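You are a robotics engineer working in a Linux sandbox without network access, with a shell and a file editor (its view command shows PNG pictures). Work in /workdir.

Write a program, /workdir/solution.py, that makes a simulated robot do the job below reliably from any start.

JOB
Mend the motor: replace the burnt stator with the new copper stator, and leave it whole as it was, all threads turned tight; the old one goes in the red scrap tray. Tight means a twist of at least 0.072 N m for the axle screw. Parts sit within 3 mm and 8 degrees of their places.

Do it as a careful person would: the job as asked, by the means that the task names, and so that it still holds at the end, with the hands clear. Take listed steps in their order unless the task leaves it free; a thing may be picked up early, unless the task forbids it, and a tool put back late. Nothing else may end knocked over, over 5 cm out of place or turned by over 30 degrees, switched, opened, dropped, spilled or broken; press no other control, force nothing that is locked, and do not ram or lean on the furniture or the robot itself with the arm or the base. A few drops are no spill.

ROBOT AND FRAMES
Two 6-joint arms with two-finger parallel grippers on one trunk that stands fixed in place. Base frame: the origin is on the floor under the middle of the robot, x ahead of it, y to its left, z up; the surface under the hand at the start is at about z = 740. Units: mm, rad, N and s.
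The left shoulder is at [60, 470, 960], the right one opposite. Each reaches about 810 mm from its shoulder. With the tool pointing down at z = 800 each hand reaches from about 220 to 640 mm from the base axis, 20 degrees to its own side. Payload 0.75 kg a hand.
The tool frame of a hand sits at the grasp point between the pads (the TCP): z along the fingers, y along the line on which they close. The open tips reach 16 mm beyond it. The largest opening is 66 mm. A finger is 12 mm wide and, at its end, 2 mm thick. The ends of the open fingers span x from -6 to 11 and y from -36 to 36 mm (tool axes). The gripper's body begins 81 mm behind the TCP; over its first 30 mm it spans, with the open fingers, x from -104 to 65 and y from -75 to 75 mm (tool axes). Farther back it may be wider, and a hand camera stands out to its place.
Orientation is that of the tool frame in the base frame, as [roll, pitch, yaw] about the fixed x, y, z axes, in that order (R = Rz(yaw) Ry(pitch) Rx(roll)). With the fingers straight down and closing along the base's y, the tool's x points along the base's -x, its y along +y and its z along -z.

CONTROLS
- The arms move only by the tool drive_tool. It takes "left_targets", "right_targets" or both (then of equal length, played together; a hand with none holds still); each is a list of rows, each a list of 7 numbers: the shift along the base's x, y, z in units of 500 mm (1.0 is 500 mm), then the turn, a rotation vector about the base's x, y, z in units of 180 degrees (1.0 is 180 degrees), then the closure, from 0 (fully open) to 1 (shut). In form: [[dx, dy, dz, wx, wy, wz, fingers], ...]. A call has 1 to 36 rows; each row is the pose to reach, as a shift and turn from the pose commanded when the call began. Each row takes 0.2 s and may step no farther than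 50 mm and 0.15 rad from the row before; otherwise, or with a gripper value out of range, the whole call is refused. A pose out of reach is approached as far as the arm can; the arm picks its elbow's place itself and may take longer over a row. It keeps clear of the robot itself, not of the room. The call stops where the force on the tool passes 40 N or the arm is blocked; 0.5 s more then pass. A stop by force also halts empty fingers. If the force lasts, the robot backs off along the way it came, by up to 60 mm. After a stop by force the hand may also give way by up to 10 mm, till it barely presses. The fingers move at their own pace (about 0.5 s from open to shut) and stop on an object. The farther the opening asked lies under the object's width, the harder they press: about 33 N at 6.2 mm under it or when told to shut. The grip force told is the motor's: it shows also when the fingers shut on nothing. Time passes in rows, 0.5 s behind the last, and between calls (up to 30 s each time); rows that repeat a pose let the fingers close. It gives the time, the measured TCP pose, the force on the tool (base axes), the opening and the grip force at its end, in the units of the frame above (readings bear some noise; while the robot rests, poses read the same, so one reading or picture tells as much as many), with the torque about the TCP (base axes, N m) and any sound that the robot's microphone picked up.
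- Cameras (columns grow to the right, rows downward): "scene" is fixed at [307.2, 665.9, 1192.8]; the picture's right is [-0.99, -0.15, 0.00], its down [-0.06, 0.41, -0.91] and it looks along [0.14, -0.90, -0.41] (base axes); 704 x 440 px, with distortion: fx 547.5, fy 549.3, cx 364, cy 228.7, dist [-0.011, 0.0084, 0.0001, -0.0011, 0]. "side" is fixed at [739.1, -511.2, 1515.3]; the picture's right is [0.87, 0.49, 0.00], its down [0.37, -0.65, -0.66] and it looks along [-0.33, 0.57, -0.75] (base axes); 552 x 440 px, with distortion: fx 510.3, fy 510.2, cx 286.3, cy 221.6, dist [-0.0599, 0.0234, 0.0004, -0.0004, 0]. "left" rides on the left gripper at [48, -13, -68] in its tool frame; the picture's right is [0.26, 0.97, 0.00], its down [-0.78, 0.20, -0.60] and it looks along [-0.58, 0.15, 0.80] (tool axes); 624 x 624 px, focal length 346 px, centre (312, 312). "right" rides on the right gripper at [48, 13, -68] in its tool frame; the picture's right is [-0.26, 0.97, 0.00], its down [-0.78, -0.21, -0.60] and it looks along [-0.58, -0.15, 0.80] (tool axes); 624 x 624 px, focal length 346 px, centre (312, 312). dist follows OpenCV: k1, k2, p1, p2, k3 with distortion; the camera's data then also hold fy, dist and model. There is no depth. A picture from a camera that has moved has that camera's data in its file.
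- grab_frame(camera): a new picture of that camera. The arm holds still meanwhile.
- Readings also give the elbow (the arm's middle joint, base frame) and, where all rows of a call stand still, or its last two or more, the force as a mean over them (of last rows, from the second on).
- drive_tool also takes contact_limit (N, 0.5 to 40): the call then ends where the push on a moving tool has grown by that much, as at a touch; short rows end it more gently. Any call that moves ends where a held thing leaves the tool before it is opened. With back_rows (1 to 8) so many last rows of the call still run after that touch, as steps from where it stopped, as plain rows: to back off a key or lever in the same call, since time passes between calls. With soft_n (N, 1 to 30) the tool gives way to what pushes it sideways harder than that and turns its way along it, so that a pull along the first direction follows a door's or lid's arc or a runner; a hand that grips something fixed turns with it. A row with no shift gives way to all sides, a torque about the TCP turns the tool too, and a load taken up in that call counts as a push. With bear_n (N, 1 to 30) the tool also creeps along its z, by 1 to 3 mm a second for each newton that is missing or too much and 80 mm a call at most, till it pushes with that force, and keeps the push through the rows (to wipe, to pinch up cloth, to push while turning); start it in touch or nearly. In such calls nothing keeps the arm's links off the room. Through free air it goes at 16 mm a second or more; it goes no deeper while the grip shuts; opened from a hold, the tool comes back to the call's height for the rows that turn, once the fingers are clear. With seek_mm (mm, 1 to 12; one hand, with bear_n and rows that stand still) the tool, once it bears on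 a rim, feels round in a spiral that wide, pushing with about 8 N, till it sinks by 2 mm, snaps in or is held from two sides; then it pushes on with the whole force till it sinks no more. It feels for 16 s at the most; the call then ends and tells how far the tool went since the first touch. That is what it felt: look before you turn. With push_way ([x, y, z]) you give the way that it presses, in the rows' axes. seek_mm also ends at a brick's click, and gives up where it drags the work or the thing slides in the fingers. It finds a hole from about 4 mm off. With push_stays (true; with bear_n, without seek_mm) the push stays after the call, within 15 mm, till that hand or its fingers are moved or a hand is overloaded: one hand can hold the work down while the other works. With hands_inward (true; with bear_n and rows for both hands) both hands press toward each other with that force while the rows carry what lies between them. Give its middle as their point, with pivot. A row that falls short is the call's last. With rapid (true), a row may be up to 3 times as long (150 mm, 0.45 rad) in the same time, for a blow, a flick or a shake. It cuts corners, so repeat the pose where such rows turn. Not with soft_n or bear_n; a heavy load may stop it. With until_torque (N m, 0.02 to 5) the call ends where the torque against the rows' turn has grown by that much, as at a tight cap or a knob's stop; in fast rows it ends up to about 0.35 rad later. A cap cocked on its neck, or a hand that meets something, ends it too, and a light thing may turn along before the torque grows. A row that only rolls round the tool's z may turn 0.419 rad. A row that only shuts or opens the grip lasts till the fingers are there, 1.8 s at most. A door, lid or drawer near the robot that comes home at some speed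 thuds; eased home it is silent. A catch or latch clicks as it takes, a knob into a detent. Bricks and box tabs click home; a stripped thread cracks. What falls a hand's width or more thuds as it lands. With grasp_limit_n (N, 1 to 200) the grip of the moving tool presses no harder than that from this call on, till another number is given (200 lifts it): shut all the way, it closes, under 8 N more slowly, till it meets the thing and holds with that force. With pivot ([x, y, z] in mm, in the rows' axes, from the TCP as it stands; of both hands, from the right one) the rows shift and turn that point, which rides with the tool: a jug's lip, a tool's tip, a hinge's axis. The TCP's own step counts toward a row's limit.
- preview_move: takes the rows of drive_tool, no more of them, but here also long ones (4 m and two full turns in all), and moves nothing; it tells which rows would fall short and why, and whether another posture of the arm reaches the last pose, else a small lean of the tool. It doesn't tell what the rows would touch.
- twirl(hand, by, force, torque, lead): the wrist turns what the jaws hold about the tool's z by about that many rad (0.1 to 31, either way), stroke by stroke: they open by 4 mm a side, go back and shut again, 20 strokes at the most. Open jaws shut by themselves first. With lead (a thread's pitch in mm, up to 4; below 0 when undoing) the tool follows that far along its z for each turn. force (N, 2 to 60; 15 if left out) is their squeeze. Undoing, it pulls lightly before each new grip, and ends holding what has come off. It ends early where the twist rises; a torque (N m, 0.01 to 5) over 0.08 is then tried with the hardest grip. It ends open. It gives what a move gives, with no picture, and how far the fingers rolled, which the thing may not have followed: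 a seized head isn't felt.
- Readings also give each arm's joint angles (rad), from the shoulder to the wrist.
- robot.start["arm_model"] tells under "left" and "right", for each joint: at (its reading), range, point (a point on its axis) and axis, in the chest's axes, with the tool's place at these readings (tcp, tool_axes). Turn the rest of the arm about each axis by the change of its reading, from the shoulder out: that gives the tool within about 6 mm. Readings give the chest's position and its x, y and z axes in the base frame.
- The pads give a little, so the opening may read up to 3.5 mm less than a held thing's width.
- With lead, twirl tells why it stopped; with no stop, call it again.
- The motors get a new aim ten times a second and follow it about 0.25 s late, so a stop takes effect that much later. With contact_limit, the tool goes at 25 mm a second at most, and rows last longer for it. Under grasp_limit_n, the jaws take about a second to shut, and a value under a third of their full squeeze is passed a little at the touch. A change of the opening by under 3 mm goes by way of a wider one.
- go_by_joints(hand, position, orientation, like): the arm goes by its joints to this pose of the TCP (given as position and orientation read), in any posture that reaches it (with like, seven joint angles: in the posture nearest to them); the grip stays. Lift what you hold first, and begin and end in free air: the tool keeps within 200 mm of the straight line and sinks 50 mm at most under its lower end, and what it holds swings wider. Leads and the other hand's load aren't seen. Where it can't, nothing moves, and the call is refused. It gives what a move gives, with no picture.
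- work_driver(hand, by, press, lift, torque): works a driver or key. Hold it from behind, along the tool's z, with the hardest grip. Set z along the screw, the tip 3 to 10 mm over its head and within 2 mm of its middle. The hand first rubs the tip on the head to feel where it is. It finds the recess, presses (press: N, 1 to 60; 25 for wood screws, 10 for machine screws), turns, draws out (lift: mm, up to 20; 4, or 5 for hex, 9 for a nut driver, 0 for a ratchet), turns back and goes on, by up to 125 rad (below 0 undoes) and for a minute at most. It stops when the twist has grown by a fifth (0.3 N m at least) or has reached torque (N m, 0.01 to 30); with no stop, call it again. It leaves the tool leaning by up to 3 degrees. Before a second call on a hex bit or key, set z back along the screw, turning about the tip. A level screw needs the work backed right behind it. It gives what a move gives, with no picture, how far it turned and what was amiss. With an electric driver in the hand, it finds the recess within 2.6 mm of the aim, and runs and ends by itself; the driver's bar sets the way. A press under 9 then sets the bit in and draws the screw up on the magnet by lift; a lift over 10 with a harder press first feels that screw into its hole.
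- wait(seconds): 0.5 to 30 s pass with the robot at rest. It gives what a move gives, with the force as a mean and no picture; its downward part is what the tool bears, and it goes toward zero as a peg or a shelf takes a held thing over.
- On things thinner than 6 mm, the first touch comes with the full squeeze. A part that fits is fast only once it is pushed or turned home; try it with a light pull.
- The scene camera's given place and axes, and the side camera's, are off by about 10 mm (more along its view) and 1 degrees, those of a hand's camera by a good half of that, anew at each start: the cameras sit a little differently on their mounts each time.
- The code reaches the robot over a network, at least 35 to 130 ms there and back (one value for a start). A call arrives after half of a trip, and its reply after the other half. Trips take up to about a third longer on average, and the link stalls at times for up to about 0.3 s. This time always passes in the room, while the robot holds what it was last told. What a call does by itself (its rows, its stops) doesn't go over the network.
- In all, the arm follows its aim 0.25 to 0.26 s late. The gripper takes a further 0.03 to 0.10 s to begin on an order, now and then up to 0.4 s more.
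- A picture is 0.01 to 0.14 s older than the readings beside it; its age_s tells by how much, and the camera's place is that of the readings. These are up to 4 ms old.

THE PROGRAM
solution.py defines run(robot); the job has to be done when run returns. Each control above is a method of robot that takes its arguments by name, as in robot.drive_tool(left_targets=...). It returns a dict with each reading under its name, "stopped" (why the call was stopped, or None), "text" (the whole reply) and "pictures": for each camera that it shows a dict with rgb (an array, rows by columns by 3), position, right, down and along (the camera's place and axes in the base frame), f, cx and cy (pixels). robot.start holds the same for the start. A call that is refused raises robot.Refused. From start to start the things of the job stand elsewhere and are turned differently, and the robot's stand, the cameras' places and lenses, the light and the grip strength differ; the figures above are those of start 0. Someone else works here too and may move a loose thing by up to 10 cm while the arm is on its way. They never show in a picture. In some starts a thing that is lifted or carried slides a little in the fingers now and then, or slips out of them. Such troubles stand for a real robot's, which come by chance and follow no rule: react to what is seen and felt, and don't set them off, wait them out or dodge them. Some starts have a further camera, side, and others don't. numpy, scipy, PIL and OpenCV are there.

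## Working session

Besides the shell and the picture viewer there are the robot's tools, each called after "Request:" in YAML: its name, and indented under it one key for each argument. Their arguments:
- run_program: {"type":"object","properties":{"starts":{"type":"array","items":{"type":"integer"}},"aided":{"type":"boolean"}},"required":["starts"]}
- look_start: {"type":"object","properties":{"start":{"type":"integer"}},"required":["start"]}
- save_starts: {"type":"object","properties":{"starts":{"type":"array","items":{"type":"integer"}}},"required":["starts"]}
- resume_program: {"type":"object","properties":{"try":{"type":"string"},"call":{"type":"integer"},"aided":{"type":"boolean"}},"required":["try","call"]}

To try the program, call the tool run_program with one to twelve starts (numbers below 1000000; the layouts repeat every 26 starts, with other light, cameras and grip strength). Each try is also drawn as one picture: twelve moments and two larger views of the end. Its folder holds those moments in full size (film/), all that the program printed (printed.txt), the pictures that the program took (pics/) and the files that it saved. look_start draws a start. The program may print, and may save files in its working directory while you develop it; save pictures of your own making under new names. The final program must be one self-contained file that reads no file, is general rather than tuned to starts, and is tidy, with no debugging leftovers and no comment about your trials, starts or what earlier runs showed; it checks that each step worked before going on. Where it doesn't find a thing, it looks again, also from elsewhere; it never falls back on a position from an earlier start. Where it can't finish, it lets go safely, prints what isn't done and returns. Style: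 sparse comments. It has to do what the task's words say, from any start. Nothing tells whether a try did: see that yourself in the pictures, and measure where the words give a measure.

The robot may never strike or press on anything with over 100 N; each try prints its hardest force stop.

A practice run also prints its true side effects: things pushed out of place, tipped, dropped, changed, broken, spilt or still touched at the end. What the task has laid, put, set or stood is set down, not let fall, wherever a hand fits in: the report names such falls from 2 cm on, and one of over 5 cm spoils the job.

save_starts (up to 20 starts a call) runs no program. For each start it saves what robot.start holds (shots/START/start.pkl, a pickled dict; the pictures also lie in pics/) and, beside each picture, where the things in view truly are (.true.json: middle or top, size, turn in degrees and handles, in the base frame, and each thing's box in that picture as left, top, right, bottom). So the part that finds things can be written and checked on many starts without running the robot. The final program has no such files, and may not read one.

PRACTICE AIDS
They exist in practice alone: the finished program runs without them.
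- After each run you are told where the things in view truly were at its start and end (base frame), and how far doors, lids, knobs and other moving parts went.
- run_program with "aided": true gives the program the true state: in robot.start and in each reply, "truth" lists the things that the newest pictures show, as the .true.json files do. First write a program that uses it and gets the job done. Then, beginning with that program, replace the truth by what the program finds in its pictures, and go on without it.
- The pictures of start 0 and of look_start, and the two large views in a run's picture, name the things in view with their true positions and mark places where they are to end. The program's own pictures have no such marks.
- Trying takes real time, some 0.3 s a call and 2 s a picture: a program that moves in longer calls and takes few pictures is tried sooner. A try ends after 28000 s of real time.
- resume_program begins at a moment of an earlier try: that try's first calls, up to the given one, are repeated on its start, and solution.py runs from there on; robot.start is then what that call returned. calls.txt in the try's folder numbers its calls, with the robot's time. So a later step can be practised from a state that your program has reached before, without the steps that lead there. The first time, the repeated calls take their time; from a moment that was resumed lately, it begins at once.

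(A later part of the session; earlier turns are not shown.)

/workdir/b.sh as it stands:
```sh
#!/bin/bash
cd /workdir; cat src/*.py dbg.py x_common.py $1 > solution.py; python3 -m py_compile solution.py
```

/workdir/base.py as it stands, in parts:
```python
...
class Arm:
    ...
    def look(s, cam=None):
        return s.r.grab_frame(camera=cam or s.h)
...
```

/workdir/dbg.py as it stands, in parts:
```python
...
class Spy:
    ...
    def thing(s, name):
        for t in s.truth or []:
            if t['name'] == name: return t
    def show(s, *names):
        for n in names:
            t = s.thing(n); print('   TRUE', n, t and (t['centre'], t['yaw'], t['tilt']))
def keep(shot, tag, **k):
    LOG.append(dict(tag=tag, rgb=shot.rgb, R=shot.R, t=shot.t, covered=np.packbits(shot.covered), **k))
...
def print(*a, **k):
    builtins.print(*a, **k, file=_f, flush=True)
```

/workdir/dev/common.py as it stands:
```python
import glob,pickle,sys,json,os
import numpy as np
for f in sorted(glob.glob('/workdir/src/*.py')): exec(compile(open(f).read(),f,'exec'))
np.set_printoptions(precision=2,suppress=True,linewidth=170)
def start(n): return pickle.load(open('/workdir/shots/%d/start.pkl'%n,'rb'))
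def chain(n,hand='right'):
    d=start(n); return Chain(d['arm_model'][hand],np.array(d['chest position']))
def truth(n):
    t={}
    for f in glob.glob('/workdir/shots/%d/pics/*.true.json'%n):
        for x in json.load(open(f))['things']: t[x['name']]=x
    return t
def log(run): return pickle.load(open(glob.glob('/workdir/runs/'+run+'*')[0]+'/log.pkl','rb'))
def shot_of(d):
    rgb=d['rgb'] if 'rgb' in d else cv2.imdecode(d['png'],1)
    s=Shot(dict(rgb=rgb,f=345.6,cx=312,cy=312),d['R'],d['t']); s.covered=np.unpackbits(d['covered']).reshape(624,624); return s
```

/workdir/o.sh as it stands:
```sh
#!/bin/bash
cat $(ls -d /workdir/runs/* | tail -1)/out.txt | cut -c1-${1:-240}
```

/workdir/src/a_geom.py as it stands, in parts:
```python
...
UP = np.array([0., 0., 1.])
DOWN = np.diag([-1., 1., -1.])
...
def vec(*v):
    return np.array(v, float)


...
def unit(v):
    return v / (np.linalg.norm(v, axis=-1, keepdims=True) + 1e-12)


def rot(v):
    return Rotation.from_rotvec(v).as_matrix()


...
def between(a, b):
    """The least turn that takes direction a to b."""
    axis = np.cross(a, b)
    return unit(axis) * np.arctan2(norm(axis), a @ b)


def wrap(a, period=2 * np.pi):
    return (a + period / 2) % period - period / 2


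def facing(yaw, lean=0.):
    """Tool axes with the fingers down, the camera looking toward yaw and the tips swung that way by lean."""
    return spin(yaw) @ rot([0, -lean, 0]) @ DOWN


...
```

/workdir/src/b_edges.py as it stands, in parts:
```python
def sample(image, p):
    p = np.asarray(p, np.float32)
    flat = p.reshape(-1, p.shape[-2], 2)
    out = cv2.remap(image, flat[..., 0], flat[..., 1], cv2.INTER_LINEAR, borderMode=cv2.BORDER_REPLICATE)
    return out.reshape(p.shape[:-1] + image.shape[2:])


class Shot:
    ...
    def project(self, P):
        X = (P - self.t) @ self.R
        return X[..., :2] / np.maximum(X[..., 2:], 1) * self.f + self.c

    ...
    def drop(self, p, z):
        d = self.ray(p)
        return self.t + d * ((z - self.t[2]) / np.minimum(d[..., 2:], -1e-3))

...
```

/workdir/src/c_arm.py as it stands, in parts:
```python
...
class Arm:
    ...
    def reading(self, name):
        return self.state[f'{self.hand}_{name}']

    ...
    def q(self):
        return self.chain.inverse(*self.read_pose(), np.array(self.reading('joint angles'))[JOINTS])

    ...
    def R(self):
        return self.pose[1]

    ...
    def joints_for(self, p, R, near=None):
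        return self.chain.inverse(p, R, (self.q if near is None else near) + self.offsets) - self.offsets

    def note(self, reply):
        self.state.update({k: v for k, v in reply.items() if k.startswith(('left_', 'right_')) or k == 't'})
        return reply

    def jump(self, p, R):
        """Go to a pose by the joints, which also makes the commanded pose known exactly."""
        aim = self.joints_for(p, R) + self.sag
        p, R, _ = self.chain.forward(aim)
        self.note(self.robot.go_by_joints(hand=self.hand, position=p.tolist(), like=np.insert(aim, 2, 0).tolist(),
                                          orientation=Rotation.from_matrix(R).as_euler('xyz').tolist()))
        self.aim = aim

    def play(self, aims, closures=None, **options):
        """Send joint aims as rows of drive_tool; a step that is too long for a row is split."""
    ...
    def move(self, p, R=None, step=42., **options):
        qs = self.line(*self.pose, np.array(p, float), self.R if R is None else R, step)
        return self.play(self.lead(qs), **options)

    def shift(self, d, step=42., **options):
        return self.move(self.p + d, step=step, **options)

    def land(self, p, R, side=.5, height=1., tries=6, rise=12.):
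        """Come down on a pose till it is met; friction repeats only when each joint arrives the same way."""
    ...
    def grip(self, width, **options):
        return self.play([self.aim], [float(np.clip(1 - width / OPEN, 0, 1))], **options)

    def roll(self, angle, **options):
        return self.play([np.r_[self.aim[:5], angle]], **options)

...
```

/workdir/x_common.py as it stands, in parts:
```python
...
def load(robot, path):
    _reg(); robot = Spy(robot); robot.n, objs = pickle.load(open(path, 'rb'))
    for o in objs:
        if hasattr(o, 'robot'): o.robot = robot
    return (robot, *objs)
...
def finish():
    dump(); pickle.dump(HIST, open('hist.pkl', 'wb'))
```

Request:
resume_program:
  try: "021_start1"
  call: 201
  aided: true

```text
start 1: the program ran to its end; ended at 474 s after 42 calls; force stops 0; side effects: lm driver is still touched; picture: runs/022_start1/film.png
truly, at the start (base frame, mm): copper stator middle [356.0, -189.0, 749.0], turned 160.0 degrees; ball bearing middle [465.0, -150.0, 798.0], turned -90.0 degrees; rotor bell middle [465.0, -150.0, 792.0], turned -90.0 degrees; brass cup washer middle [465.0, -150.0, 812.0], turned -90.0 degrees; axle screw middle [465.0, -150.0, 811.0], turned -90.0 degrees; burnt stator middle [465.0, -150.0, 784.0], turned -90.0 degrees; scrap top [340.0, 75.0, 744.0], turned -105.0 degrees; yellow screwdriver middle [381.0, -322.0, 824.0], turned -113.0 degrees; red scrap tray middle [340.0, 75.0, 756.0], turned -105.0 degrees; screwdriver holder middle [389.0, -303.0, 768.0], turned -113.0 degrees; stator holder middle [480.0, 65.0, 749.0], turned -90.0 degrees; motor leaflet middle [764.0, -214.0, 873.0], turned -79.0 degrees
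truly, at the end (base frame, mm): copper stator middle [356.0, -189.0, 749.0], turned 160.0 degrees; ball bearing middle [465.0, -150.0, 798.0], turned -90.0 degrees; rotor bell middle [465.0, -150.0, 792.0], turned -90.0 degrees; brass cup washer middle [465.0, -150.0, 812.0], turned -90.0 degrees; axle screw middle [465.0, -150.0, 811.0], turned 1.0 degrees; burnt stator middle [465.0, -150.0, 784.0], turned -90.0 degrees; scrap top [340.0, 75.0, 744.0], turned -105.0 degrees; yellow screwdriver middle [462.0, -150.0, 905.0], turned -88.0 degrees; screwdriver holder middle [389.0, -303.0, 768.0], turned -113.0 degrees; stator holder middle [480.0, 65.0, 749.0], turned -90.0 degrees; red scrap tray middle [340.0, 75.0, 756.0], turned -105.0 degrees; motor leaflet middle [764.0, -214.0, 873.0], turned -79.0 degrees
```

```bash
cd /workdir && ./o.sh 520 | grep -v -e 'snap over' -e 'land True'
```

```text
  #202 work_driver {'hand': 'right', 'by': 4, 'press': 10, 'lift': 4, 'torque': 0.08} the bit has slid off the head ['turned: 0.0', 'stopped: the bit has slid off the head']
T 0.08 26s {'stopped': 'the bit has slid off the head', 't': 312.3, 'turned': 0.0}
snap T0.08 [-25.68 -25.82 144.82] [-33.98 -34.75   0.  ] j6 -1.24 23.7 [0.6, 0.5, -4.3] [0.02, -0.19, -0.17]
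   TRUE axle screw ([465.0, -150.0, 811.0], 1.0, 0)
   TRUE yellow screwdriver ([431.0, -167.0, 885.0], 8.0, 48)
  #208 work_driver {'hand': 'right', 'by': 4, 'press': 10, 'lift': 4, 'torque': 0.12} the bit has slid off the head ['turned: 0.0', 'stopped: the bit has slid off the head']
T 0.12 28s {'stopped': 'the bit has slid off the head', 't': 345.9, 'turned': 0.0}
snap T0.12 [-25.74 -24.71 145.44] [-34.06 -35.87   0.  ] j6 -1.31 23.8 [-1.0, -0.2, -5.2] [0.03, -0.17, -0.15]
   TRUE axle screw ([465.0, -150.0, 811.0], 1.0, 0)
   TRUE yellow screwdriver ([431.0, -166.0, 886.0], 13.0, 49)
  #214 work_driver {'hand': 'right', 'by': 4, 'press': 10, 'lift': 4, 'torque': 0.16} the bit has slid off the head ['turned: 0.0', 'stopped: the bit has slid off the head']
T 0.16 19s {'stopped': 'the bit has slid off the head', 't': 370.3, 'turned': 0.0}
snap T0.16 [-25.13 -25.13 144.35] [-33.93 -35.79   0.  ] j6 -1.32 24.0 [-0.1, -0.2, -5.2] [0.03, -0.2, -0.17]
   TRUE axle screw ([465.0, -150.0, 811.0], 1.0, 0)
   TRUE yellow screwdriver ([431.0, -168.0, 884.0], 14.0, 44)
   land False 6 miss [ 0.03 -1.16 -1.19] [-0.15  0.09  0.04] sag [  1. -20. -11.   2.   3.   1.] 9.6s
  #225 work_driver {'hand': 'right', 'by': 4, 'press': 10, 'lift': 4, 'torque': 0.22} the bit has slid off the head ['turned: 0.0', 'stopped: the bit has slid off the head']
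T 0.22 17s {'stopped': 'the bit has slid off the head', 't': 401.0, 'turned': 0.0}
snap T0.22 [-27.21 -27.73 142.14] [-35.86 -34.17   0.  ] j6 -1.26 24.2 [-1.4, 0.1, -4.3] [0.09, -0.16, -0.19]
   TRUE axle screw ([465.0, -150.0, 811.0], 1.0, 0)
   TRUE yellow screwdriver ([429.0, -170.0, 881.0], 9.0, 43)
  #232 work_driver {'hand': 'right', 'by': 4, 'press': 10, 'lift': 4, 'torque': 0.3} the bit has slid off the head ['turned: 0.0', 'stopped: the bit has slid off the head']
T 0.3 28s {'stopped': 'the bit has slid off the head', 't': 436.2, 'turned': 0.0}
snap T0.30 [-26.3  -24.63 131.59] [-33.77 -36.44   0.  ] j6 -1.32 24.3 [-0.5, 0.5, -4.4] [0.01, -0.21, -0.17]
   TRUE axle screw ([465.0, -150.0, 811.0], 1.0, 0)
   TRUE yellow screwdriver ([429.0, -169.0, 870.0], 14.0, 42)
  #238 work_driver {'hand': 'right', 'by': 4, 'press': 10, 'lift': 4, 'torque': 0.45} the bit has slid off the head ['turned: 0.0', 'stopped: the bit has slid off the head']
T 0.45 26s {'stopped': 'the bit has slid off the head', 't': 468.2, 'turned': 0.0}
snap T0.45 [-27.57 -25.48 133.62] [-35.59 -34.42   0.  ] j6 -1.29 24.1 [6.0, 1.7, -4.1] [-0.08, -0.17, -0.12]
   TRUE axle screw ([465.0, -150.0, 811.0], 1.0, 0)
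   TRUE yellow screwdriver ([428.0, -169.0, 872.0], 10.0, 41)
```

View /workdir/runs/022_start1/film.png

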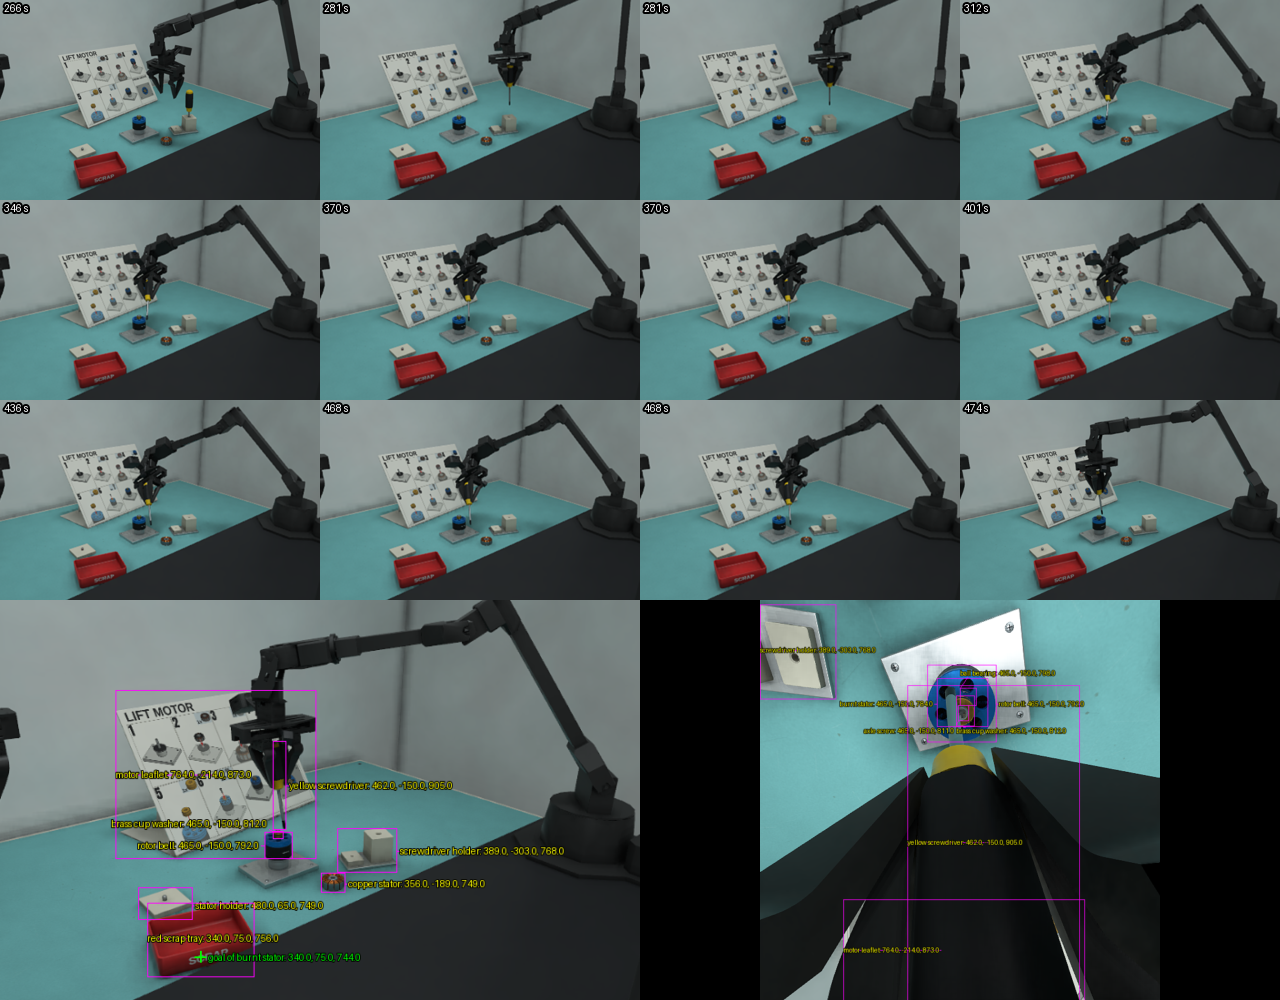

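```bash
cd /workdir && cat > e19.py <<'E'
def run(robot):
    try: main(robot)
    finally: finish()
def main(robot):
    robot, a, l, S, g1, R1, ax = load(robot, '/workdir/runs/021_start1/state_over.pkl')
    c = S.t + [.4, -.2, -.8]; L = 838 - 744.7
    def snap(tag):
        s = a.look(); keep(s, tag, p=a.p, Rt=a.R, w=a.width, mt=S.t, mR=S.R, truth=robot.truth); print('snap', tag, a.p - c, np.degrees(between(a.R[:, 2], -UP)), 'j6 %.2f' % a.q[5], a.width, a.reading('contact_force'), a.reading('torque'))
    def still(n=4):
        T = []
        for i in range(n): a.note(robot.wait(seconds=.5)); T.append(a.reading('torque')[2])
        return '%.3f +-%.3f lag %.1f' % (np.mean(T), np.std(T), 1000 * (a.aim[5] - a.q[5]))
    a.shift([0, 0, 10]); a.roll(-2.8); R = a.R; R = rot(between(R[:, 2], -UP)) @ R; snap('rolled')
    p = c + [0, 0, 71 + L]
    a.land(p + [0, 0, 3], R, side=.4); snap('over'); robot.show('yellow screwdriver')
    a.move(p - [0, 0, 3], R, step=2); snap('touch'); q = a.joints_for(p - [0, 0, 2 + 10], R); a.play([q + a.sag]); snap('press')
    j0 = a.aim[5]
    for d in np.arange(1, 50) * .11:
        r = a.roll(j0 + d); t = robot.thing('axle screw'); u = robot.thing('yellow screwdriver')
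        print('  %.0f' % np.degrees(d), still(), a.p - p, a.reading('contact_force')[2], a.width, 'screw', t['yaw'], 'driver', u['yaw'], u['tilt'], robot.thing('brass cup washer')['yaw'])
        if r['stopped']: break
    snap('end')
E
./b.sh e19.py
```

```text
(no output)
```

Request:
resume_program:
  try: "021_start1"
  call: 201
  aided: true

```text
start 1: the program ran to its end; ended at 543 s after 255 calls; force stops 0; side effects: lm driver is still touched; picture: runs/023_start1/film.png
truly, at the start (base frame, mm): copper stator middle [356.0, -189.0, 749.0], turned 160.0 degrees; ball bearing middle [465.0, -150.0, 798.0], turned -90.0 degrees; rotor bell middle [465.0, -150.0, 792.0], turned -90.0 degrees; brass cup washer middle [465.0, -150.0, 812.0], turned -90.0 degrees; axle screw middle [465.0, -150.0, 811.0], turned -90.0 degrees; burnt stator middle [465.0, -150.0, 784.0], turned -90.0 degrees; scrap top [340.0, 75.0, 744.0], turned -105.0 degrees; yellow screwdriver middle [381.0, -322.0, 824.0], turned -113.0 degrees; red scrap tray middle [340.0, 75.0, 756.0], turned -105.0 degrees; screwdriver holder middle [389.0, -303.0, 768.0], turned -113.0 degrees; stator holder middle [480.0, 65.0, 749.0], turned -90.0 degrees; motor leaflet middle [764.0, -214.0, 873.0], turned -79.0 degrees
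truly, at the end (base frame, mm): copper stator middle [356.0, -189.0, 749.0], turned 160.0 degrees; ball bearing middle [465.0, -150.0, 798.0], turned -90.0 degrees; rotor bell middle [465.0, -150.0, 792.0], turned -90.0 degrees; brass cup washer middle [465.0, -150.0, 812.0], turned -103.0 degrees; axle screw middle [465.0, -150.0, 811.0], turned -148.0 degrees; burnt stator middle [465.0, -150.0, 784.0], turned -90.0 degrees; scrap top [340.0, 75.0, 744.0], turned -105.0 degrees; yellow screwdriver middle [466.0, -150.0, 896.0], turned -154.0 degrees; screwdriver holder middle [389.0, -303.0, 768.0], turned -113.0 degrees; stator holder middle [480.0, 65.0, 749.0], turned -90.0 degrees; red scrap tray middle [340.0, 75.0, 756.0], turned -105.0 degrees; motor leaflet middle [764.0, -214.0, 873.0], turned -79.0 degrees
```

```bash
cd /workdir && ./o.sh 220 
```

```text
snap rolled [  0.57  -1.17 182.31] [ 0.21 -0.15  0.  ] j6 -2.79 23.5 [-0.9, -0.6, -4.7] [0.14, -0.15, -0.01]
   land True 1 miss [ 0.22 -0.15  0.01] [ 0.02  0.04 -0.08] sag [  1. -20.  -9.   1.   2.   3.] 1.7s
snap over [  0.22  -0.15 167.31] [-0.02 -0.04  0.  ] j6 -2.79 23.5 [1.0, 0.6, 2.0] [-0.07, 0.26, -0.03]
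   TRUE yellow screwdriver ([464.0, -150.0, 903.0], 110.0, 1)
snap touch [  1.6   -0.15 161.73] [-0.07  0.12  0.  ] j6 -2.79 23.5 [2.5, 2.7, 4.2] [-0.06, 0.19, 0.0]
snap press [  2.39  -0.36 160.95] [-0.25  0.31  0.  ] j6 -2.79 24.0 [3.0, 1.4, 9.5] [-0.38, 0.33, 0.03]
  6 0.007 +-0.013 lag 7.1 [ 3.37 -0.25 -3.49] 2.9 23.7 screw 1.0 driver 104.0 1 -90.0
  13 0.005 +-0.018 lag 1.8 [ 3.27 -0.86 -4.4 ] 3.9 23.7 screw 1.0 driver 97.0 1 -90.0
  19 0.037 +-0.013 lag 8.2 [ 3.27 -0.95 -4.4 ] 5.5 23.7 screw 2.0 driver 91.0 1 -90.0
  25 0.028 +-0.022 lag 3.0 [ 3.17 -1.35 -4.39] 5.4 23.7 screw -2.0 driver 85.0 1 -90.0
  32 0.045 +-0.026 lag 5.0 [ 3.18 -1.65 -4.3 ] 2.5 23.7 screw -6.0 driver 79.0 1 -91.0
  38 0.103 +-0.011 lag 11.9 [ 3.28 -1.95 -4.38] 7.5 23.7 screw -12.0 driver 73.0 1 -91.0
  44 0.133 +-0.028 lag 11.5 [ 3.08 -2.14 -4.47] 7.6 23.7 screw -18.0 driver 66.0 1 -91.0
  50 0.152 +-0.015 lag 15.0 [ 2.88 -2.24 -4.38] 1.6 23.7 screw -24.0 driver 61.0 1 -92.0
  57 0.217 +-0.028 lag 21.5 [ 2.88 -2.46 -4.5 ] 4.9 23.6 screw -29.0 driver 55.0 1 -92.0
  63 0.305 +-0.046 lag 26.4 [ 2.67 -2.45 -4.59] 6.9 23.6 screw -35.0 driver 49.0 1 -93.0
  69 0.333 +-0.039 lag 28.7 [ 2.08 -2.13 -4.78] 4.2 23.6 screw -41.0 driver 43.0 1 -93.0
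  76 0.328 +-0.033 lag 31.2 [ 1.78 -1.62 -4.78] 5.2 23.7 screw -47.0 driver 37.0 1 -94.0
  82 0.405 +-0.045 lag 39.4 [ 1.38 -1.   -4.87] 5.1 23.7 screw -52.0 driver 32.0 1 -94.0
  88 0.460 +-0.031 lag 45.7 [ 0.79 -0.49 -4.76] 4.0 23.6 screw -58.0 driver 26.0 0 -95.0
  95 0.475 +-0.040 lag 49.2 [ 0.59  0.62 -4.87] 4.8 23.6 screw -63.0 driver 21.0 1 -95.0
  101 0.483 +-0.089 lag 38.7 [ 0.49  1.03 -4.96] 6.3 23.6 screw -69.0 driver 15.0 1 -96.0
  107 0.503 +-0.088 lag 40.1 [ 0.39  1.34 -4.97] 2.2 23.6 screw -73.0 driver 11.0 2 -96.0
  113 0.333 +-0.094 lag 27.8 [ 0.5   1.34 -4.97] 1.8 23.6 screw -79.0 driver 5.0 2 -97.0
  120 0.290 +-0.037 lag 25.6 [ 0.59  1.44 -4.96] 1.5 23.2 screw -82.0 driver 2.0 1 -97.0
  126 0.373 +-0.030 lag 32.2 [ 0.59  1.64 -5.16] 2.1 22.4 screw -83.0 driver 1.0 1 -97.0
  132 0.240 +-0.029 lag 23.9 [ 0.79  2.35 -5.45] 6.5 21.7 screw -84.0 driver 1.0 1 -97.0
  139 0.208 +-0.028 lag 20.5 [ 0.79  2.24 -5.56] 1.6 20.3 screw -84.0 driver 1.0 1 -97.0
  145 0.682 +-0.029 lag 70.2 [ 0.69  2.36 -5.54] 3.3 20.0 screw -84.0 driver 0.0 1 -98.0
  151 0.650 +-0.162 lag 45.9 [ 0.69  2.15 -5.55] 3.0 20.0 screw -90.0 driver -6.0 1 -98.0
  158 0.473 +-0.089 lag 42.2 [ 1.19  1.52 -5.58] 1.2 20.0 screw -96.0 driver -12.0 1 -99.0
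  164 0.492 +-0.097 lag 41.0 [ 1.29  1.43 -5.56] 2.1 20.0 screw -102.0 driver -18.0 1 -99.0
  170 0.542 +-0.094 lag 45.3 [ 1.19  1.34 -5.54] 1.9 20.0 screw -108.0 driver -24.0 1 -100.0
  176 0.643 +-0.124 lag 52.0 [ 1.28  1.01 -5.58] 3.9 20.1 screw -114.0 driver -30.0 1 -100.0
  183 0.642 +-0.100 lag 55.4 [ 1.19  1.03 -5.55] 3.0 20.1 screw -119.0 driver -36.0 1 -100.0
  189 0.673 +-0.119 lag 54.3 [ 1.    1.15 -5.54] 0.5 20.2 screw -125.0 driver -41.0 1 -101.0
  195 0.755 +-0.108 lag 65.1 [ 1.09  0.93 -5.45] 1.6 20.2 screw -131.0 driver -47.0 1 -101.0
  202 0.802 +-0.138 lag 67.8 [ 1.09  0.92 -5.47] 2.6 20.3 screw -136.0 driver -52.0 1 -102.0
  208 0.672 +-0.097 lag 63.0 [ 0.8   1.23 -5.47] 2.5 21.3 screw -140.0 driver -56.0 1 -102.0
  214 0.682 +-0.118 lag 57.8 [-0.1   1.84 -5.39] 5.3 21.6 screw -144.0 driver -60.0 2 -103.0
  221 0.510 +-0.282 lag 4.5 [ 0.    2.14 -4.99] 5.6 22.3 screw -146.0 driver -62.0 2 -103.0
  227 0.033 +-0.013 lag -0.5 [ 0.2   1.92 -4.9 ] 6.0 22.3 screw -146.0 driver -74.0 1 -103.0
  233 0.025 +-0.017 lag 3.6 [ 0.49  1.71 -5.02] 4.2 22.3 screw -146.0 driver -80.0 1 -103.0
  239 0.005 +-0.033 lag 9.0 [ 0.69  1.6  -5.02] 1.5 22.3 screw -146.0 driver -87.0 1 -103.0
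  246 0.020 +-0.027 lag 5.0 [ 0.99  1.59 -5.03] 1.3 22.3 screw -146.0 driver -93.0 1 -103.0
  252 0.010 +-0.007 lag 3.9 [ 1.19  1.49 -5.03] 1.7 22.3 screw -146.0 driver -100.0 1 -103.0
  258 0.010 +-0.012 lag 7.2 [ 1.39  1.38 -5.03] 2.5 22.3 screw -146.0 driver -106.0 1 -103.0
  265 0.035 +-0.011 lag 8.3 [ 1.39  1.08 -5.13] 1.6 22.2 screw -146.0 driver -112.0 1 -103.0
  271 0.010 +-0.024 lag 6.3 [ 1.58  0.87 -5.14] 1.9 22.2 screw -146.0 driver -119.0 1 -103.0
  277 0.017 +-0.015 lag 3.9 [ 1.68  0.77 -5.04] 1.9 22.2 screw -146.0 driver -125.0 1 -103.0
  284 0.010 +-0.012 lag 1.8 [ 1.88  0.96 -5.13] 5.0 22.2 screw -146.0 driver -132.0 1 -103.0
  290 0.007 +-0.016 lag 3.0 [ 1.78  0.89 -5.3 ] 2.7 22.2 screw -146.0 driver -138.0 1 -103.0
  296 0.020 +-0.027 lag 2.1 [ 1.78  0.78 -5.92] 0.5 22.2 screw -146.0 driver -145.0 1 -103.0
  303 0.007 +-0.023 lag 6.5 [ 1.88  0.07 -5.93] 0.2 22.2 screw -146.0 driver -151.0 1 -103.0
  309 0.570 +-0.047 lag 56.4 [ 1.78  0.08 -6.01] 6.0 22.2 screw -147.0 driver -153.0 1 -103.0
snap end [  1.78   0.08 158.29] [-0.14  0.61  0.  ] j6 2.55 22.2 [6.1, 4.2, 6.0] [-0.24, 0.21, 0.51]
```

```bash
cd /workdir && tail -2 runs/019_start1/calls.txt && cat > e20.py <<'E'
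def run(robot):
    try: main(robot)
    finally: finish()
def main(robot):
    state = {k: v for k, v in robot.start.items() if k.startswith(('left_', 'right_')) or k == 't'}
    robot, a, l, S = load(robot, '/workdir/runs/020_start1/state_driver.pkl'); a.state.update(state); a.aim = a.q + a.sag; a.closure = 1 - a.width / 66
    c = S.t + [.4, -.2, -.8]; L = 838 - 744.7
    def snap(tag):
        s = a.look(); keep(s, tag, p=a.p, Rt=a.R, w=a.width, mt=S.t, mR=S.R, truth=robot.truth); print('snap', tag, a.p - c, np.degrees(between(a.R[:, 2], -UP)), 'j6 %.2f' % a.q[5], a.width, a.reading('contact_force'), a.reading('torque'))
    def still(n=3):
        T = []
        for i in range(n): a.note(robot.wait(seconds=.5)); T.append(a.reading('torque')[2])
        return '%.3f +-%.3f lag %.1f' % (np.mean(T), np.std(T), 1000 * (a.aim[5] - a.q[5]))
    a.grip(30); a.shift([0, 0, 30]); a.jump(c + [0, 0, 200], a.R); a.grip(46, grasp_limit_n=200)
    top, col = vec(388.94, -323.53, 893.9), vec(387.22, -324.91, 821.07); ax = unit(top - col)
    R = rot(between(UP, ax)) @ facing(np.radians(-23)); g = col + ax * (838 - col[2])
    a.roll(.7); a.move(g + ax * 110, R); a.land(g + ax * 90, R, side=1.5, height=3); a.move(g + ax * 12, R, step=15); a.land(g, R, side=.8)
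    a.grip(0); g1, R1 = a.pose; a.move(g1 + ax * 35, R1, step=8); a.move(g1 + ax * 100, R1, step=15)
    a.move(c + [0, 0, 71 + 22 + L], DOWN); a.roll(-1); R = a.R; R = rot(between(R[:, 2], -UP)) @ R
    p = c + [0, 0, 71 + L]
    a.land(p + [0, 0, 3], R, side=.4); snap('over'); robot.show('yellow screwdriver', 'axle screw')
    a.move(p - [0, 0, 3], R, step=2); q = a.joints_for(p - [0, 0, 2 + 10], R); a.play([q + a.sag]); snap('press')
    j0 = a.aim[5]; y0 = robot.thing('axle screw')['yaw']
    for d in np.arange(1, 50) * .05:
        r = a.roll(j0 + d); t = robot.thing('axle screw'); u = robot.thing('yellow screwdriver')
        if t['yaw'] == y0 and abs(a.aim[5] - a.q[5]) < .01: continue
        print('  %.0f' % np.degrees(d), still(), a.p - p, a.width, 'screw', t['yaw'], 'driver', u['yaw'], u['tilt'], robot.thing('brass cup washer')['yaw'])
        if r['stopped'] or wrap(y0 - t['yaw'], 360) > 25: break
    j0 = a.aim[5]; y0 = t['yaw']; print('back')
    for d in np.arange(1, 30) * -.08:
        r = a.roll(j0 + d); t = robot.thing('axle screw'); u = robot.thing('yellow screwdriver')
        print('  %.0f' % np.degrees(d), still(2), a.p - p, a.width, 'screw', t['yaw'], 'driver', u['yaw'], u['tilt'], robot.thing('brass cup washer')['yaw'])
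        if r['stopped'] or wrap(t['yaw'] - y0, 360) > 55: break
E
./b.sh e20.py
```

```text
248 382.0 s drive_tool
249 382.1 s grab_frame
```

Request:
resume_program:
  try: "011_start1"
  call: 19
  aided: true

```text
start 1: the program ran to its end; ended at 157 s after 128 calls; force stops 0; side effects: lm driver is still touched; picture: runs/024_start1/film.png
truly, at the start (base frame, mm): copper stator middle [356.0, -189.0, 749.0], turned 160.0 degrees; ball bearing middle [465.0, -150.0, 798.0], turned -90.0 degrees; rotor bell middle [465.0, -150.0, 792.0], turned -90.0 degrees; brass cup washer middle [465.0, -150.0, 812.0], turned -90.0 degrees; axle screw middle [465.0, -150.0, 811.0], turned -90.0 degrees; burnt stator middle [465.0, -150.0, 784.0], turned -90.0 degrees; scrap top [340.0, 75.0, 744.0], turned -105.0 degrees; yellow screwdriver middle [381.0, -322.0, 824.0], turned -113.0 degrees; red scrap tray middle [340.0, 75.0, 756.0], turned -105.0 degrees; screwdriver holder middle [389.0, -303.0, 768.0], turned -113.0 degrees; stator holder middle [480.0, 65.0, 749.0], turned -90.0 degrees; motor leaflet middle [764.0, -214.0, 873.0], turned -79.0 degrees
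truly, at the end (base frame, mm): copper stator middle [356.0, -189.0, 749.0], turned 160.0 degrees; ball bearing middle [465.0, -150.0, 798.0], turned -90.0 degrees; rotor bell middle [465.0, -150.0, 792.0], turned -90.0 degrees; brass cup washer middle [465.0, -150.0, 812.0], turned -90.0 degrees; axle screw middle [465.0, -150.0, 811.0], turned -57.0 degrees; burnt stator middle [465.0, -150.0, 784.0], turned -90.0 degrees; scrap top [340.0, 75.0, 744.0], turned -105.0 degrees; yellow screwdriver middle [463.0, -147.0, 896.0], turned 38.0 degrees; screwdriver holder middle [389.0, -303.0, 768.0], turned -113.0 degrees; stator holder middle [480.0, 65.0, 749.0], turned -90.0 degrees; red scrap tray middle [340.0, 75.0, 756.0], turned -105.0 degrees; motor leaflet middle [764.0, -214.0, 873.0], turned -79.0 degrees
```

```bash
cd /workdir && ./o.sh 220 | grep -v 'land True' 
```

```text
snap over [ -0.27  -0.02 166.33] [ 0.22  0.03 -0.  ] j6 -1.00 24.0 [1.2, 0.8, 2.4] [-0.07, 0.26, -0.03]
   TRUE yellow screwdriver ([464.0, -149.0, 902.0], 7.0, 1)
   TRUE axle screw ([465.0, -150.0, 811.0], -90.0, 0)
snap press [ -0.51   0.77 160.83] [-0.6   0.19  0.  ] j6 -1.00 23.9 [5.3, 3.6, 10.0] [-0.31, 0.5, -0.05]
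  3 -0.017 +-0.012 lag 5.6 [-0.81  1.3  -4.15] 23.9 screw -89.0 driver 5.0 1 -90.0
  6 0.010 +-0.008 lag 5.1 [-0.61  1.6  -4.15] 23.9 screw -89.0 driver 2.0 2 -90.0
  9 0.060 +-0.008 lag 6.6 [-0.51  1.6  -4.14] 23.9 screw -89.0 driver -1.0 2 -90.0
  11 0.040 +-0.008 lag 6.0 [-0.61  1.8  -4.34] 23.9 screw -89.0 driver -4.0 2 -90.0
  14 0.070 +-0.022 lag 10.1 [-0.61  2.01 -4.33] 23.9 screw -91.0 driver -6.0 2 -90.0
  17 0.077 +-0.009 lag 10.0 [-0.51  2.22 -4.42] 23.9 screw -93.0 driver -9.0 2 -90.0
  20 0.063 +-0.009 lag 6.8 [-0.41  2.12 -4.32] 23.9 screw -96.0 driver -12.0 2 -90.0
  23 0.127 +-0.029 lag 12.3 [-0.21  2.12 -4.42] 23.9 screw -99.0 driver -14.0 2 -90.0
  26 0.157 +-0.009 lag 18.8 [-0.01  2.1  -4.43] 23.9 screw -102.0 driver -17.0 2 -90.0
  29 0.133 +-0.019 lag 15.4 [ 0.09  2.01 -4.42] 23.9 screw -104.0 driver -20.0 2 -90.0
  32 0.157 +-0.009 lag 17.0 [ 0.19  1.9  -4.44] 23.9 screw -107.0 driver -22.0 2 -90.0
  34 0.210 +-0.029 lag 29.1 [ 0.29  1.9  -4.44] 23.9 screw -109.0 driver -25.0 2 -90.0
  37 0.223 +-0.037 lag 21.7 [ 0.69  1.99 -4.23] 23.9 screw -112.0 driver -28.0 2 -91.0
  40 0.277 +-0.005 lag 31.6 [ 0.69  1.89 -4.23] 23.9 screw -115.0 driver -31.0 2 -91.0
  43 0.293 +-0.017 lag 37.0 [ 0.78  1.79 -4.22] 23.9 screw -117.0 driver -33.0 2 -91.0
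back
  -5 -0.025 +-0.005 lag -7.6 [ 0.69  2.01 -4.29] 23.9 screw -118.0 driver -31.0 2 -91.0
  -9 0.000 +-0.000 lag -5.2 [ 0.59  2.1  -4.31] 23.9 screw -118.0 driver -27.0 2 -91.0
  -14 -0.075 +-0.005 lag -6.1 [ 0.39  2.2  -4.32] 23.9 screw -118.0 driver -22.0 2 -91.0
  -18 -0.200 +-0.050 lag -22.5 [ 0.18  2.31 -4.3 ] 23.9 screw -115.0 driver -19.0 2 -91.0
  -23 -0.215 +-0.035 lag -27.4 [-0.21  2.62 -4.61] 23.9 screw -110.0 driver -14.0 2 -91.0
  -28 -0.125 +-0.035 lag -12.0 [-0.41  2.72 -4.62] 23.6 screw -105.0 driver -9.0 2 -91.0
  -32 -0.120 +-0.010 lag -9.4 [-0.71  2.83 -4.62] 23.6 screw -100.0 driver -5.0 2 -91.0
  -37 -0.075 +-0.005 lag -14.9 [-1.11  2.73 -4.51] 23.6 screw -96.0 driver 0.0 2 -91.0
  -41 -0.020 +-0.010 lag -3.2 [-1.21  2.72 -4.42] 23.6 screw -90.0 driver 5.0 2 -90.0
  -46 -0.015 +-0.015 lag -9.9 [-1.51  2.83 -4.52] 23.6 screw -86.0 driver 10.0 3 -90.0
  -50 -0.035 +-0.005 lag -5.9 [-1.41  2.93 -4.53] 23.6 screw -81.0 driver 15.0 3 -90.0
  -55 -0.065 +-0.005 lag -6.9 [-1.61  2.94 -4.51] 23.6 screw -76.0 driver 19.0 3 -90.0
  -60 -0.035 +-0.015 lag -5.0 [-1.81  2.84 -4.53] 23.6 screw -71.0 driver 24.0 3 -90.0
  -64 -0.030 +-0.020 lag -10.0 [-2.11  2.84 -4.63] 23.6 screw -66.0 driver 28.0 3 -90.0
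  -69 -0.045 +-0.015 lag -3.2 [-2.11  2.53 -4.54] 23.6 screw -62.0 driver 33.0 3 -90.0
  -73 -0.060 +-0.010 lag -4.0 [-2.21  2.54 -4.53] 23.6 screw -57.0 driver 38.0 3 -90.0
```

Request:
resume_program:
  try: "019_start1"
  call: 249
  aided: true

```text
start 1: the program ran to its end; ended at 585 s after 187 calls; force stops 0; side effects: lm driver is still touched; picture: runs/025_start1/film.png
truly, at the start (base frame, mm): copper stator middle [356.0, -189.0, 749.0], turned 160.0 degrees; ball bearing middle [465.0, -150.0, 798.0], turned -90.0 degrees; rotor bell middle [465.0, -150.0, 792.0], turned -90.0 degrees; brass cup washer middle [465.0, -150.0, 812.0], turned -90.0 degrees; axle screw middle [465.0, -150.0, 811.0], turned -90.0 degrees; burnt stator middle [465.0, -150.0, 784.0], turned -90.0 degrees; scrap top [340.0, 75.0, 744.0], turned -105.0 degrees; yellow screwdriver middle [381.0, -322.0, 824.0], turned -113.0 degrees; red scrap tray middle [340.0, 75.0, 756.0], turned -105.0 degrees; screwdriver holder middle [389.0, -303.0, 768.0], turned -113.0 degrees; stator holder middle [480.0, 65.0, 749.0], turned -90.0 degrees; motor leaflet middle [764.0, -214.0, 873.0], turned -79.0 degrees
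truly, at the end (base frame, mm): copper stator middle [356.0, -189.0, 749.0], turned 160.0 degrees; ball bearing middle [465.0, -150.0, 798.0], turned -90.0 degrees; rotor bell middle [465.0, -150.0, 792.0], turned -90.0 degrees; brass cup washer middle [465.0, -150.0, 812.0], turned -93.0 degrees; axle screw middle [465.0, -150.0, 811.0], turned -34.0 degrees; burnt stator middle [465.0, -150.0, 784.0], turned -90.0 degrees; scrap top [340.0, 75.0, 744.0], turned -105.0 degrees; yellow screwdriver middle [466.0, -146.0, 896.0], turned -28.0 degrees; screwdriver holder middle [389.0, -303.0, 768.0], turned -113.0 degrees; stator holder middle [480.0, 65.0, 749.0], turned -90.0 degrees; red scrap tray middle [340.0, 75.0, 756.0], turned -105.0 degrees; motor leaflet middle [764.0, -214.0, 873.0], turned -79.0 degrees
```

```bash
cd /workdir && ./o.sh 220 | grep -v 'land True' 
```

```text
snap over [  0.32  -0.17 167.17] [-0.16 -0.28  0.  ] j6 -1.00 23.7 [0.6, 1.6, 2.8] [-0.12, 0.29, -0.06]
   TRUE yellow screwdriver ([465.0, -149.0, 902.0], 7.0, 1)
   TRUE axle screw ([465.0, -150.0, 811.0], -69.0, 0)
snap press [  0.     0.4  161.28] [-0.04  0.41  0.  ] j6 -1.00 23.7 [2.8, 1.8, 9.6] [-0.45, 0.39, 0.05]
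  77 0.053 +-0.005 lag 9.5 [ 1.48 -0.12 -4.41] 23.6 screw -69.0 driver -70.0 1 -92.0
  83 0.113 +-0.005 lag 19.1 [ 1.68 -0.33 -4.41] 23.6 screw -69.0 driver -75.0 1 -92.0
  86 0.433 +-0.029 lag 53.9 [ 1.59 -0.22 -4.4 ] 23.6 screw -69.0 driver -75.0 1 -93.0
  89 0.513 +-0.026 lag 52.6 [ 1.39 -0.   -4.48] 23.6 screw -71.0 driver -77.0 1 -93.0
  92 0.607 +-0.057 lag 63.0 [ 1.29  0.21 -4.47] 23.6 screw -73.0 driver -79.0 1 -93.0
  95 0.567 +-0.042 lag 60.7 [ 0.9   0.92 -4.27] 23.5 screw -74.0 driver -80.0 2 -94.0
  97 0.543 +-0.012 lag 54.5 [ 0.3   1.55 -4.36] 23.5 screw -75.0 driver -81.0 2 -94.0
  100 0.483 +-0.033 lag 51.8 [ 0.1   1.95 -4.75] 23.4 screw -75.0 driver -81.0 2 -95.0
  103 0.463 +-0.039 lag 43.3 [-0.1   2.06 -4.85] 23.1 screw -76.0 driver -82.0 2 -95.0
  106 0.400 +-0.022 lag 39.0 [-0.2   2.06 -4.95] 22.9 screw -76.0 driver -82.0 2 -95.0
  109 0.360 +-0.029 lag 34.7 [-0.3   1.96 -4.96] 22.5 screw -76.0 driver -82.0 1 -95.0
  112 0.200 +-0.008 lag 22.0 [-0.6   2.36 -4.77] 21.9 screw -77.0 driver -82.0 2 -96.0
  115 0.170 +-0.008 lag 20.4 [-0.8   2.75 -4.78] 21.3 screw -77.0 driver -82.0 2 -96.0
  117 0.243 +-0.005 lag 28.7 [-0.9   2.85 -4.8 ] 20.9 screw -77.0 driver -82.0 2 -96.0
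  120 0.363 +-0.048 lag 41.8 [-0.8   3.05 -5.  ] 20.5 screw -77.0 driver -83.0 2 -96.0
  123 0.480 +-0.022 lag 57.8 [-0.8   3.05 -4.99] 20.4 screw -77.0 driver -83.0 2 -96.0
  126 0.450 +-0.082 lag 41.3 [-0.7   3.05 -5.  ] 20.4 screw -77.0 driver -83.0 2 -96.0
  129 0.393 +-0.074 lag 39.6 [-0.5   2.94 -5.  ] 20.4 screw -80.0 driver -86.0 2 -97.0
  132 0.473 +-0.090 lag 45.6 [-0.4   2.94 -5.  ] 20.4 screw -83.0 driver -89.0 2 -97.0
  135 0.437 +-0.082 lag 36.6 [-0.2   3.15 -4.99] 20.4 screw -86.0 driver -92.0 2 -97.0
  138 0.413 +-0.069 lag 38.7 [-0.1   3.15 -4.99] 20.4 screw -89.0 driver -95.0 2 -98.0
  140 0.437 +-0.058 lag 45.5 [-0.    2.95 -4.98] 20.4 screw -91.0 driver -97.0 2 -98.0
back
  -5 -0.020 +-0.020 lag -6.8 [-0.11  2.74 -5.08] 20.4 screw -94.0 driver -98.0 2 -98.0
  -9 -0.050 +-0.010 lag -7.2 [-0.5   2.85 -4.98] 20.4 screw -94.0 driver -93.0 2 -98.0
  -14 -0.005 +-0.005 lag -8.7 [-0.5   2.84 -5.09] 20.4 screw -94.0 driver -89.0 2 -98.0
  -18 -0.440 +-0.010 lag -56.7 [-0.5   2.84 -5.09] 20.4 screw -94.0 driver -88.0 2 -98.0
  -23 -0.615 +-0.015 lag -69.0 [-0.31  2.31 -5.13] 20.4 screw -92.0 driver -86.0 2 -97.0
  -28 -0.595 +-0.005 lag -64.5 [-0.41  2.31 -5.13] 20.4 screw -87.0 driver -81.0 2 -97.0
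  -32 -0.580 +-0.030 lag -65.0 [-0.51  2.31 -5.13] 20.4 screw -83.0 driver -77.0 2 -97.0
  -37 -0.525 +-0.015 lag -56.0 [-0.61  2.31 -5.12] 20.4 screw -78.0 driver -72.0 2 -96.0
  -41 -0.470 +-0.030 lag -55.0 [-0.71  2.32 -5.12] 20.4 screw -73.0 driver -67.0 2 -96.0
  -46 -0.450 +-0.040 lag -45.6 [-0.81  2.32 -5.12] 20.4 screw -68.0 driver -62.0 2 -95.0
  -50 -0.395 +-0.015 lag -45.4 [-1.01  2.32 -5.33] 20.4 screw -64.0 driver -58.0 2 -95.0
  -55 -0.350 +-0.020 lag -42.1 [-1.11  2.32 -5.32] 20.4 screw -59.0 driver -53.0 2 -95.0
  -60 -0.355 +-0.035 lag -36.6 [-1.21  2.33 -5.31] 20.4 screw -54.0 driver -48.0 3 -94.0
  -64 -0.350 +-0.000 lag -32.4 [-1.41  2.32 -5.33] 20.4 screw -49.0 driver -43.0 3 -94.0
  -69 -0.285 +-0.015 lag -34.6 [-1.61  2.33 -5.11] 20.4 screw -44.0 driver -39.0 3 -94.0
  -73 -0.260 +-0.000 lag -29.8 [-1.71  2.33 -5.12] 20.4 screw -39.0 driver -34.0 3 -93.0
  -78 -0.220 +-0.010 lag -21.8 [-1.91  2.44 -5.12] 20.4 screw -34.0 driver -29.0 3 -93.0
```

```bash
cd /workdir && cat > dev/r1.py <<'E'
exec(open('/workdir/dev/common.py').read())
def ortho(s,c,z,half,n=440):
    g=np.linspace(-half,half,n);X,Y=np.meshgrid(g,-g);P=np.stack([X+c[0],Y+c[1],0*X+z],-1)
    im=(255*(np.clip(sample(s.image,s.project(P)),0,255)/255)**.6).astype(np.uint8);return im
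def rings(im,half,rs,n=440):
    for r in rs:
        for a in np.arange(0,360,15): cv2.circle(im,(int(n/2+r/half*n/2*np.cos(np.radians(a))),int(n/2+r/half*n/2*np.sin(np.radians(a)))),1,(0,255,0),-1)
    return im
L=log('013');c=vec(473.68,-155.15,748.71)
for i,d in enumerate(L): print(i,d['tag'],d['p']-c)
ims=[rings(ortho(shot_of(L[5]),c,c[2]+58,28),28,(24,15.5)),rings(ortho(shot_of(L[10]),c,c[2]+53,14),14,(10.5,8.5,6.5)),rings(ortho(shot_of(L[15]),c,c[2]+42,26),26,(20,7.5)),
 rings(ortho(shot_of(L[15]),c,c[2]+61,7),7,(4,2.2)),rings(ortho(shot_of(L[15]),c,c[2]+25,30),30,(24.5,))]
L2=log('020');s=shot_of(L2[7]);p=s.drop(vec(234,45),756);print(p);ims.append(rings(ortho(s,p,756,26),26,(20,7.5)))
cv2.imwrite('m.png',np.vstack([np.hstack(ims[:3]),np.hstack(ims[3:])])[...,::-1])
E
python3 dev/r1.py
```

```text
0 screw [ -1.8   -2.86 115.36]
1 screw2 [ -0.96  -1.1  105.92]
2 screw3 [-0.46 -1.36 89.01]
3 screw4 [-0.06 -1.95 88.22]
4 rotor bell above [ 2.53  0.6  85.87]
5 rotor bell at [ 3.17 -0.64 56.13]
6 rotor bell grip [ 3.26 -1.03 55.65]
7 rotor bell up [  0.26  -2.88 105.64]
8 rotor bell parked [-37.33  97.45  59.96]
9 ball bearing above [ 2.86 -0.12 91.48]
10 ball bearing at [ 2.78 -0.08 60.11]
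11 ball bearing grip [ 3.18 -0.7  59.79]
12 ball bearing up [  2.    -1.58 113.79]
13 ball bearing parked [-90.98  44.51  51.59]
14 burnt stator above [ 2.76  0.13 74.88]
15 burnt stator at [ 3.    0.3  45.32]
16 burnt stator grip [ 3.29 -0.9  43.42]
17 burnt stator up [ 1.98 -2.09 93.39]
[ 363.08 -192.09  756.  ]
```

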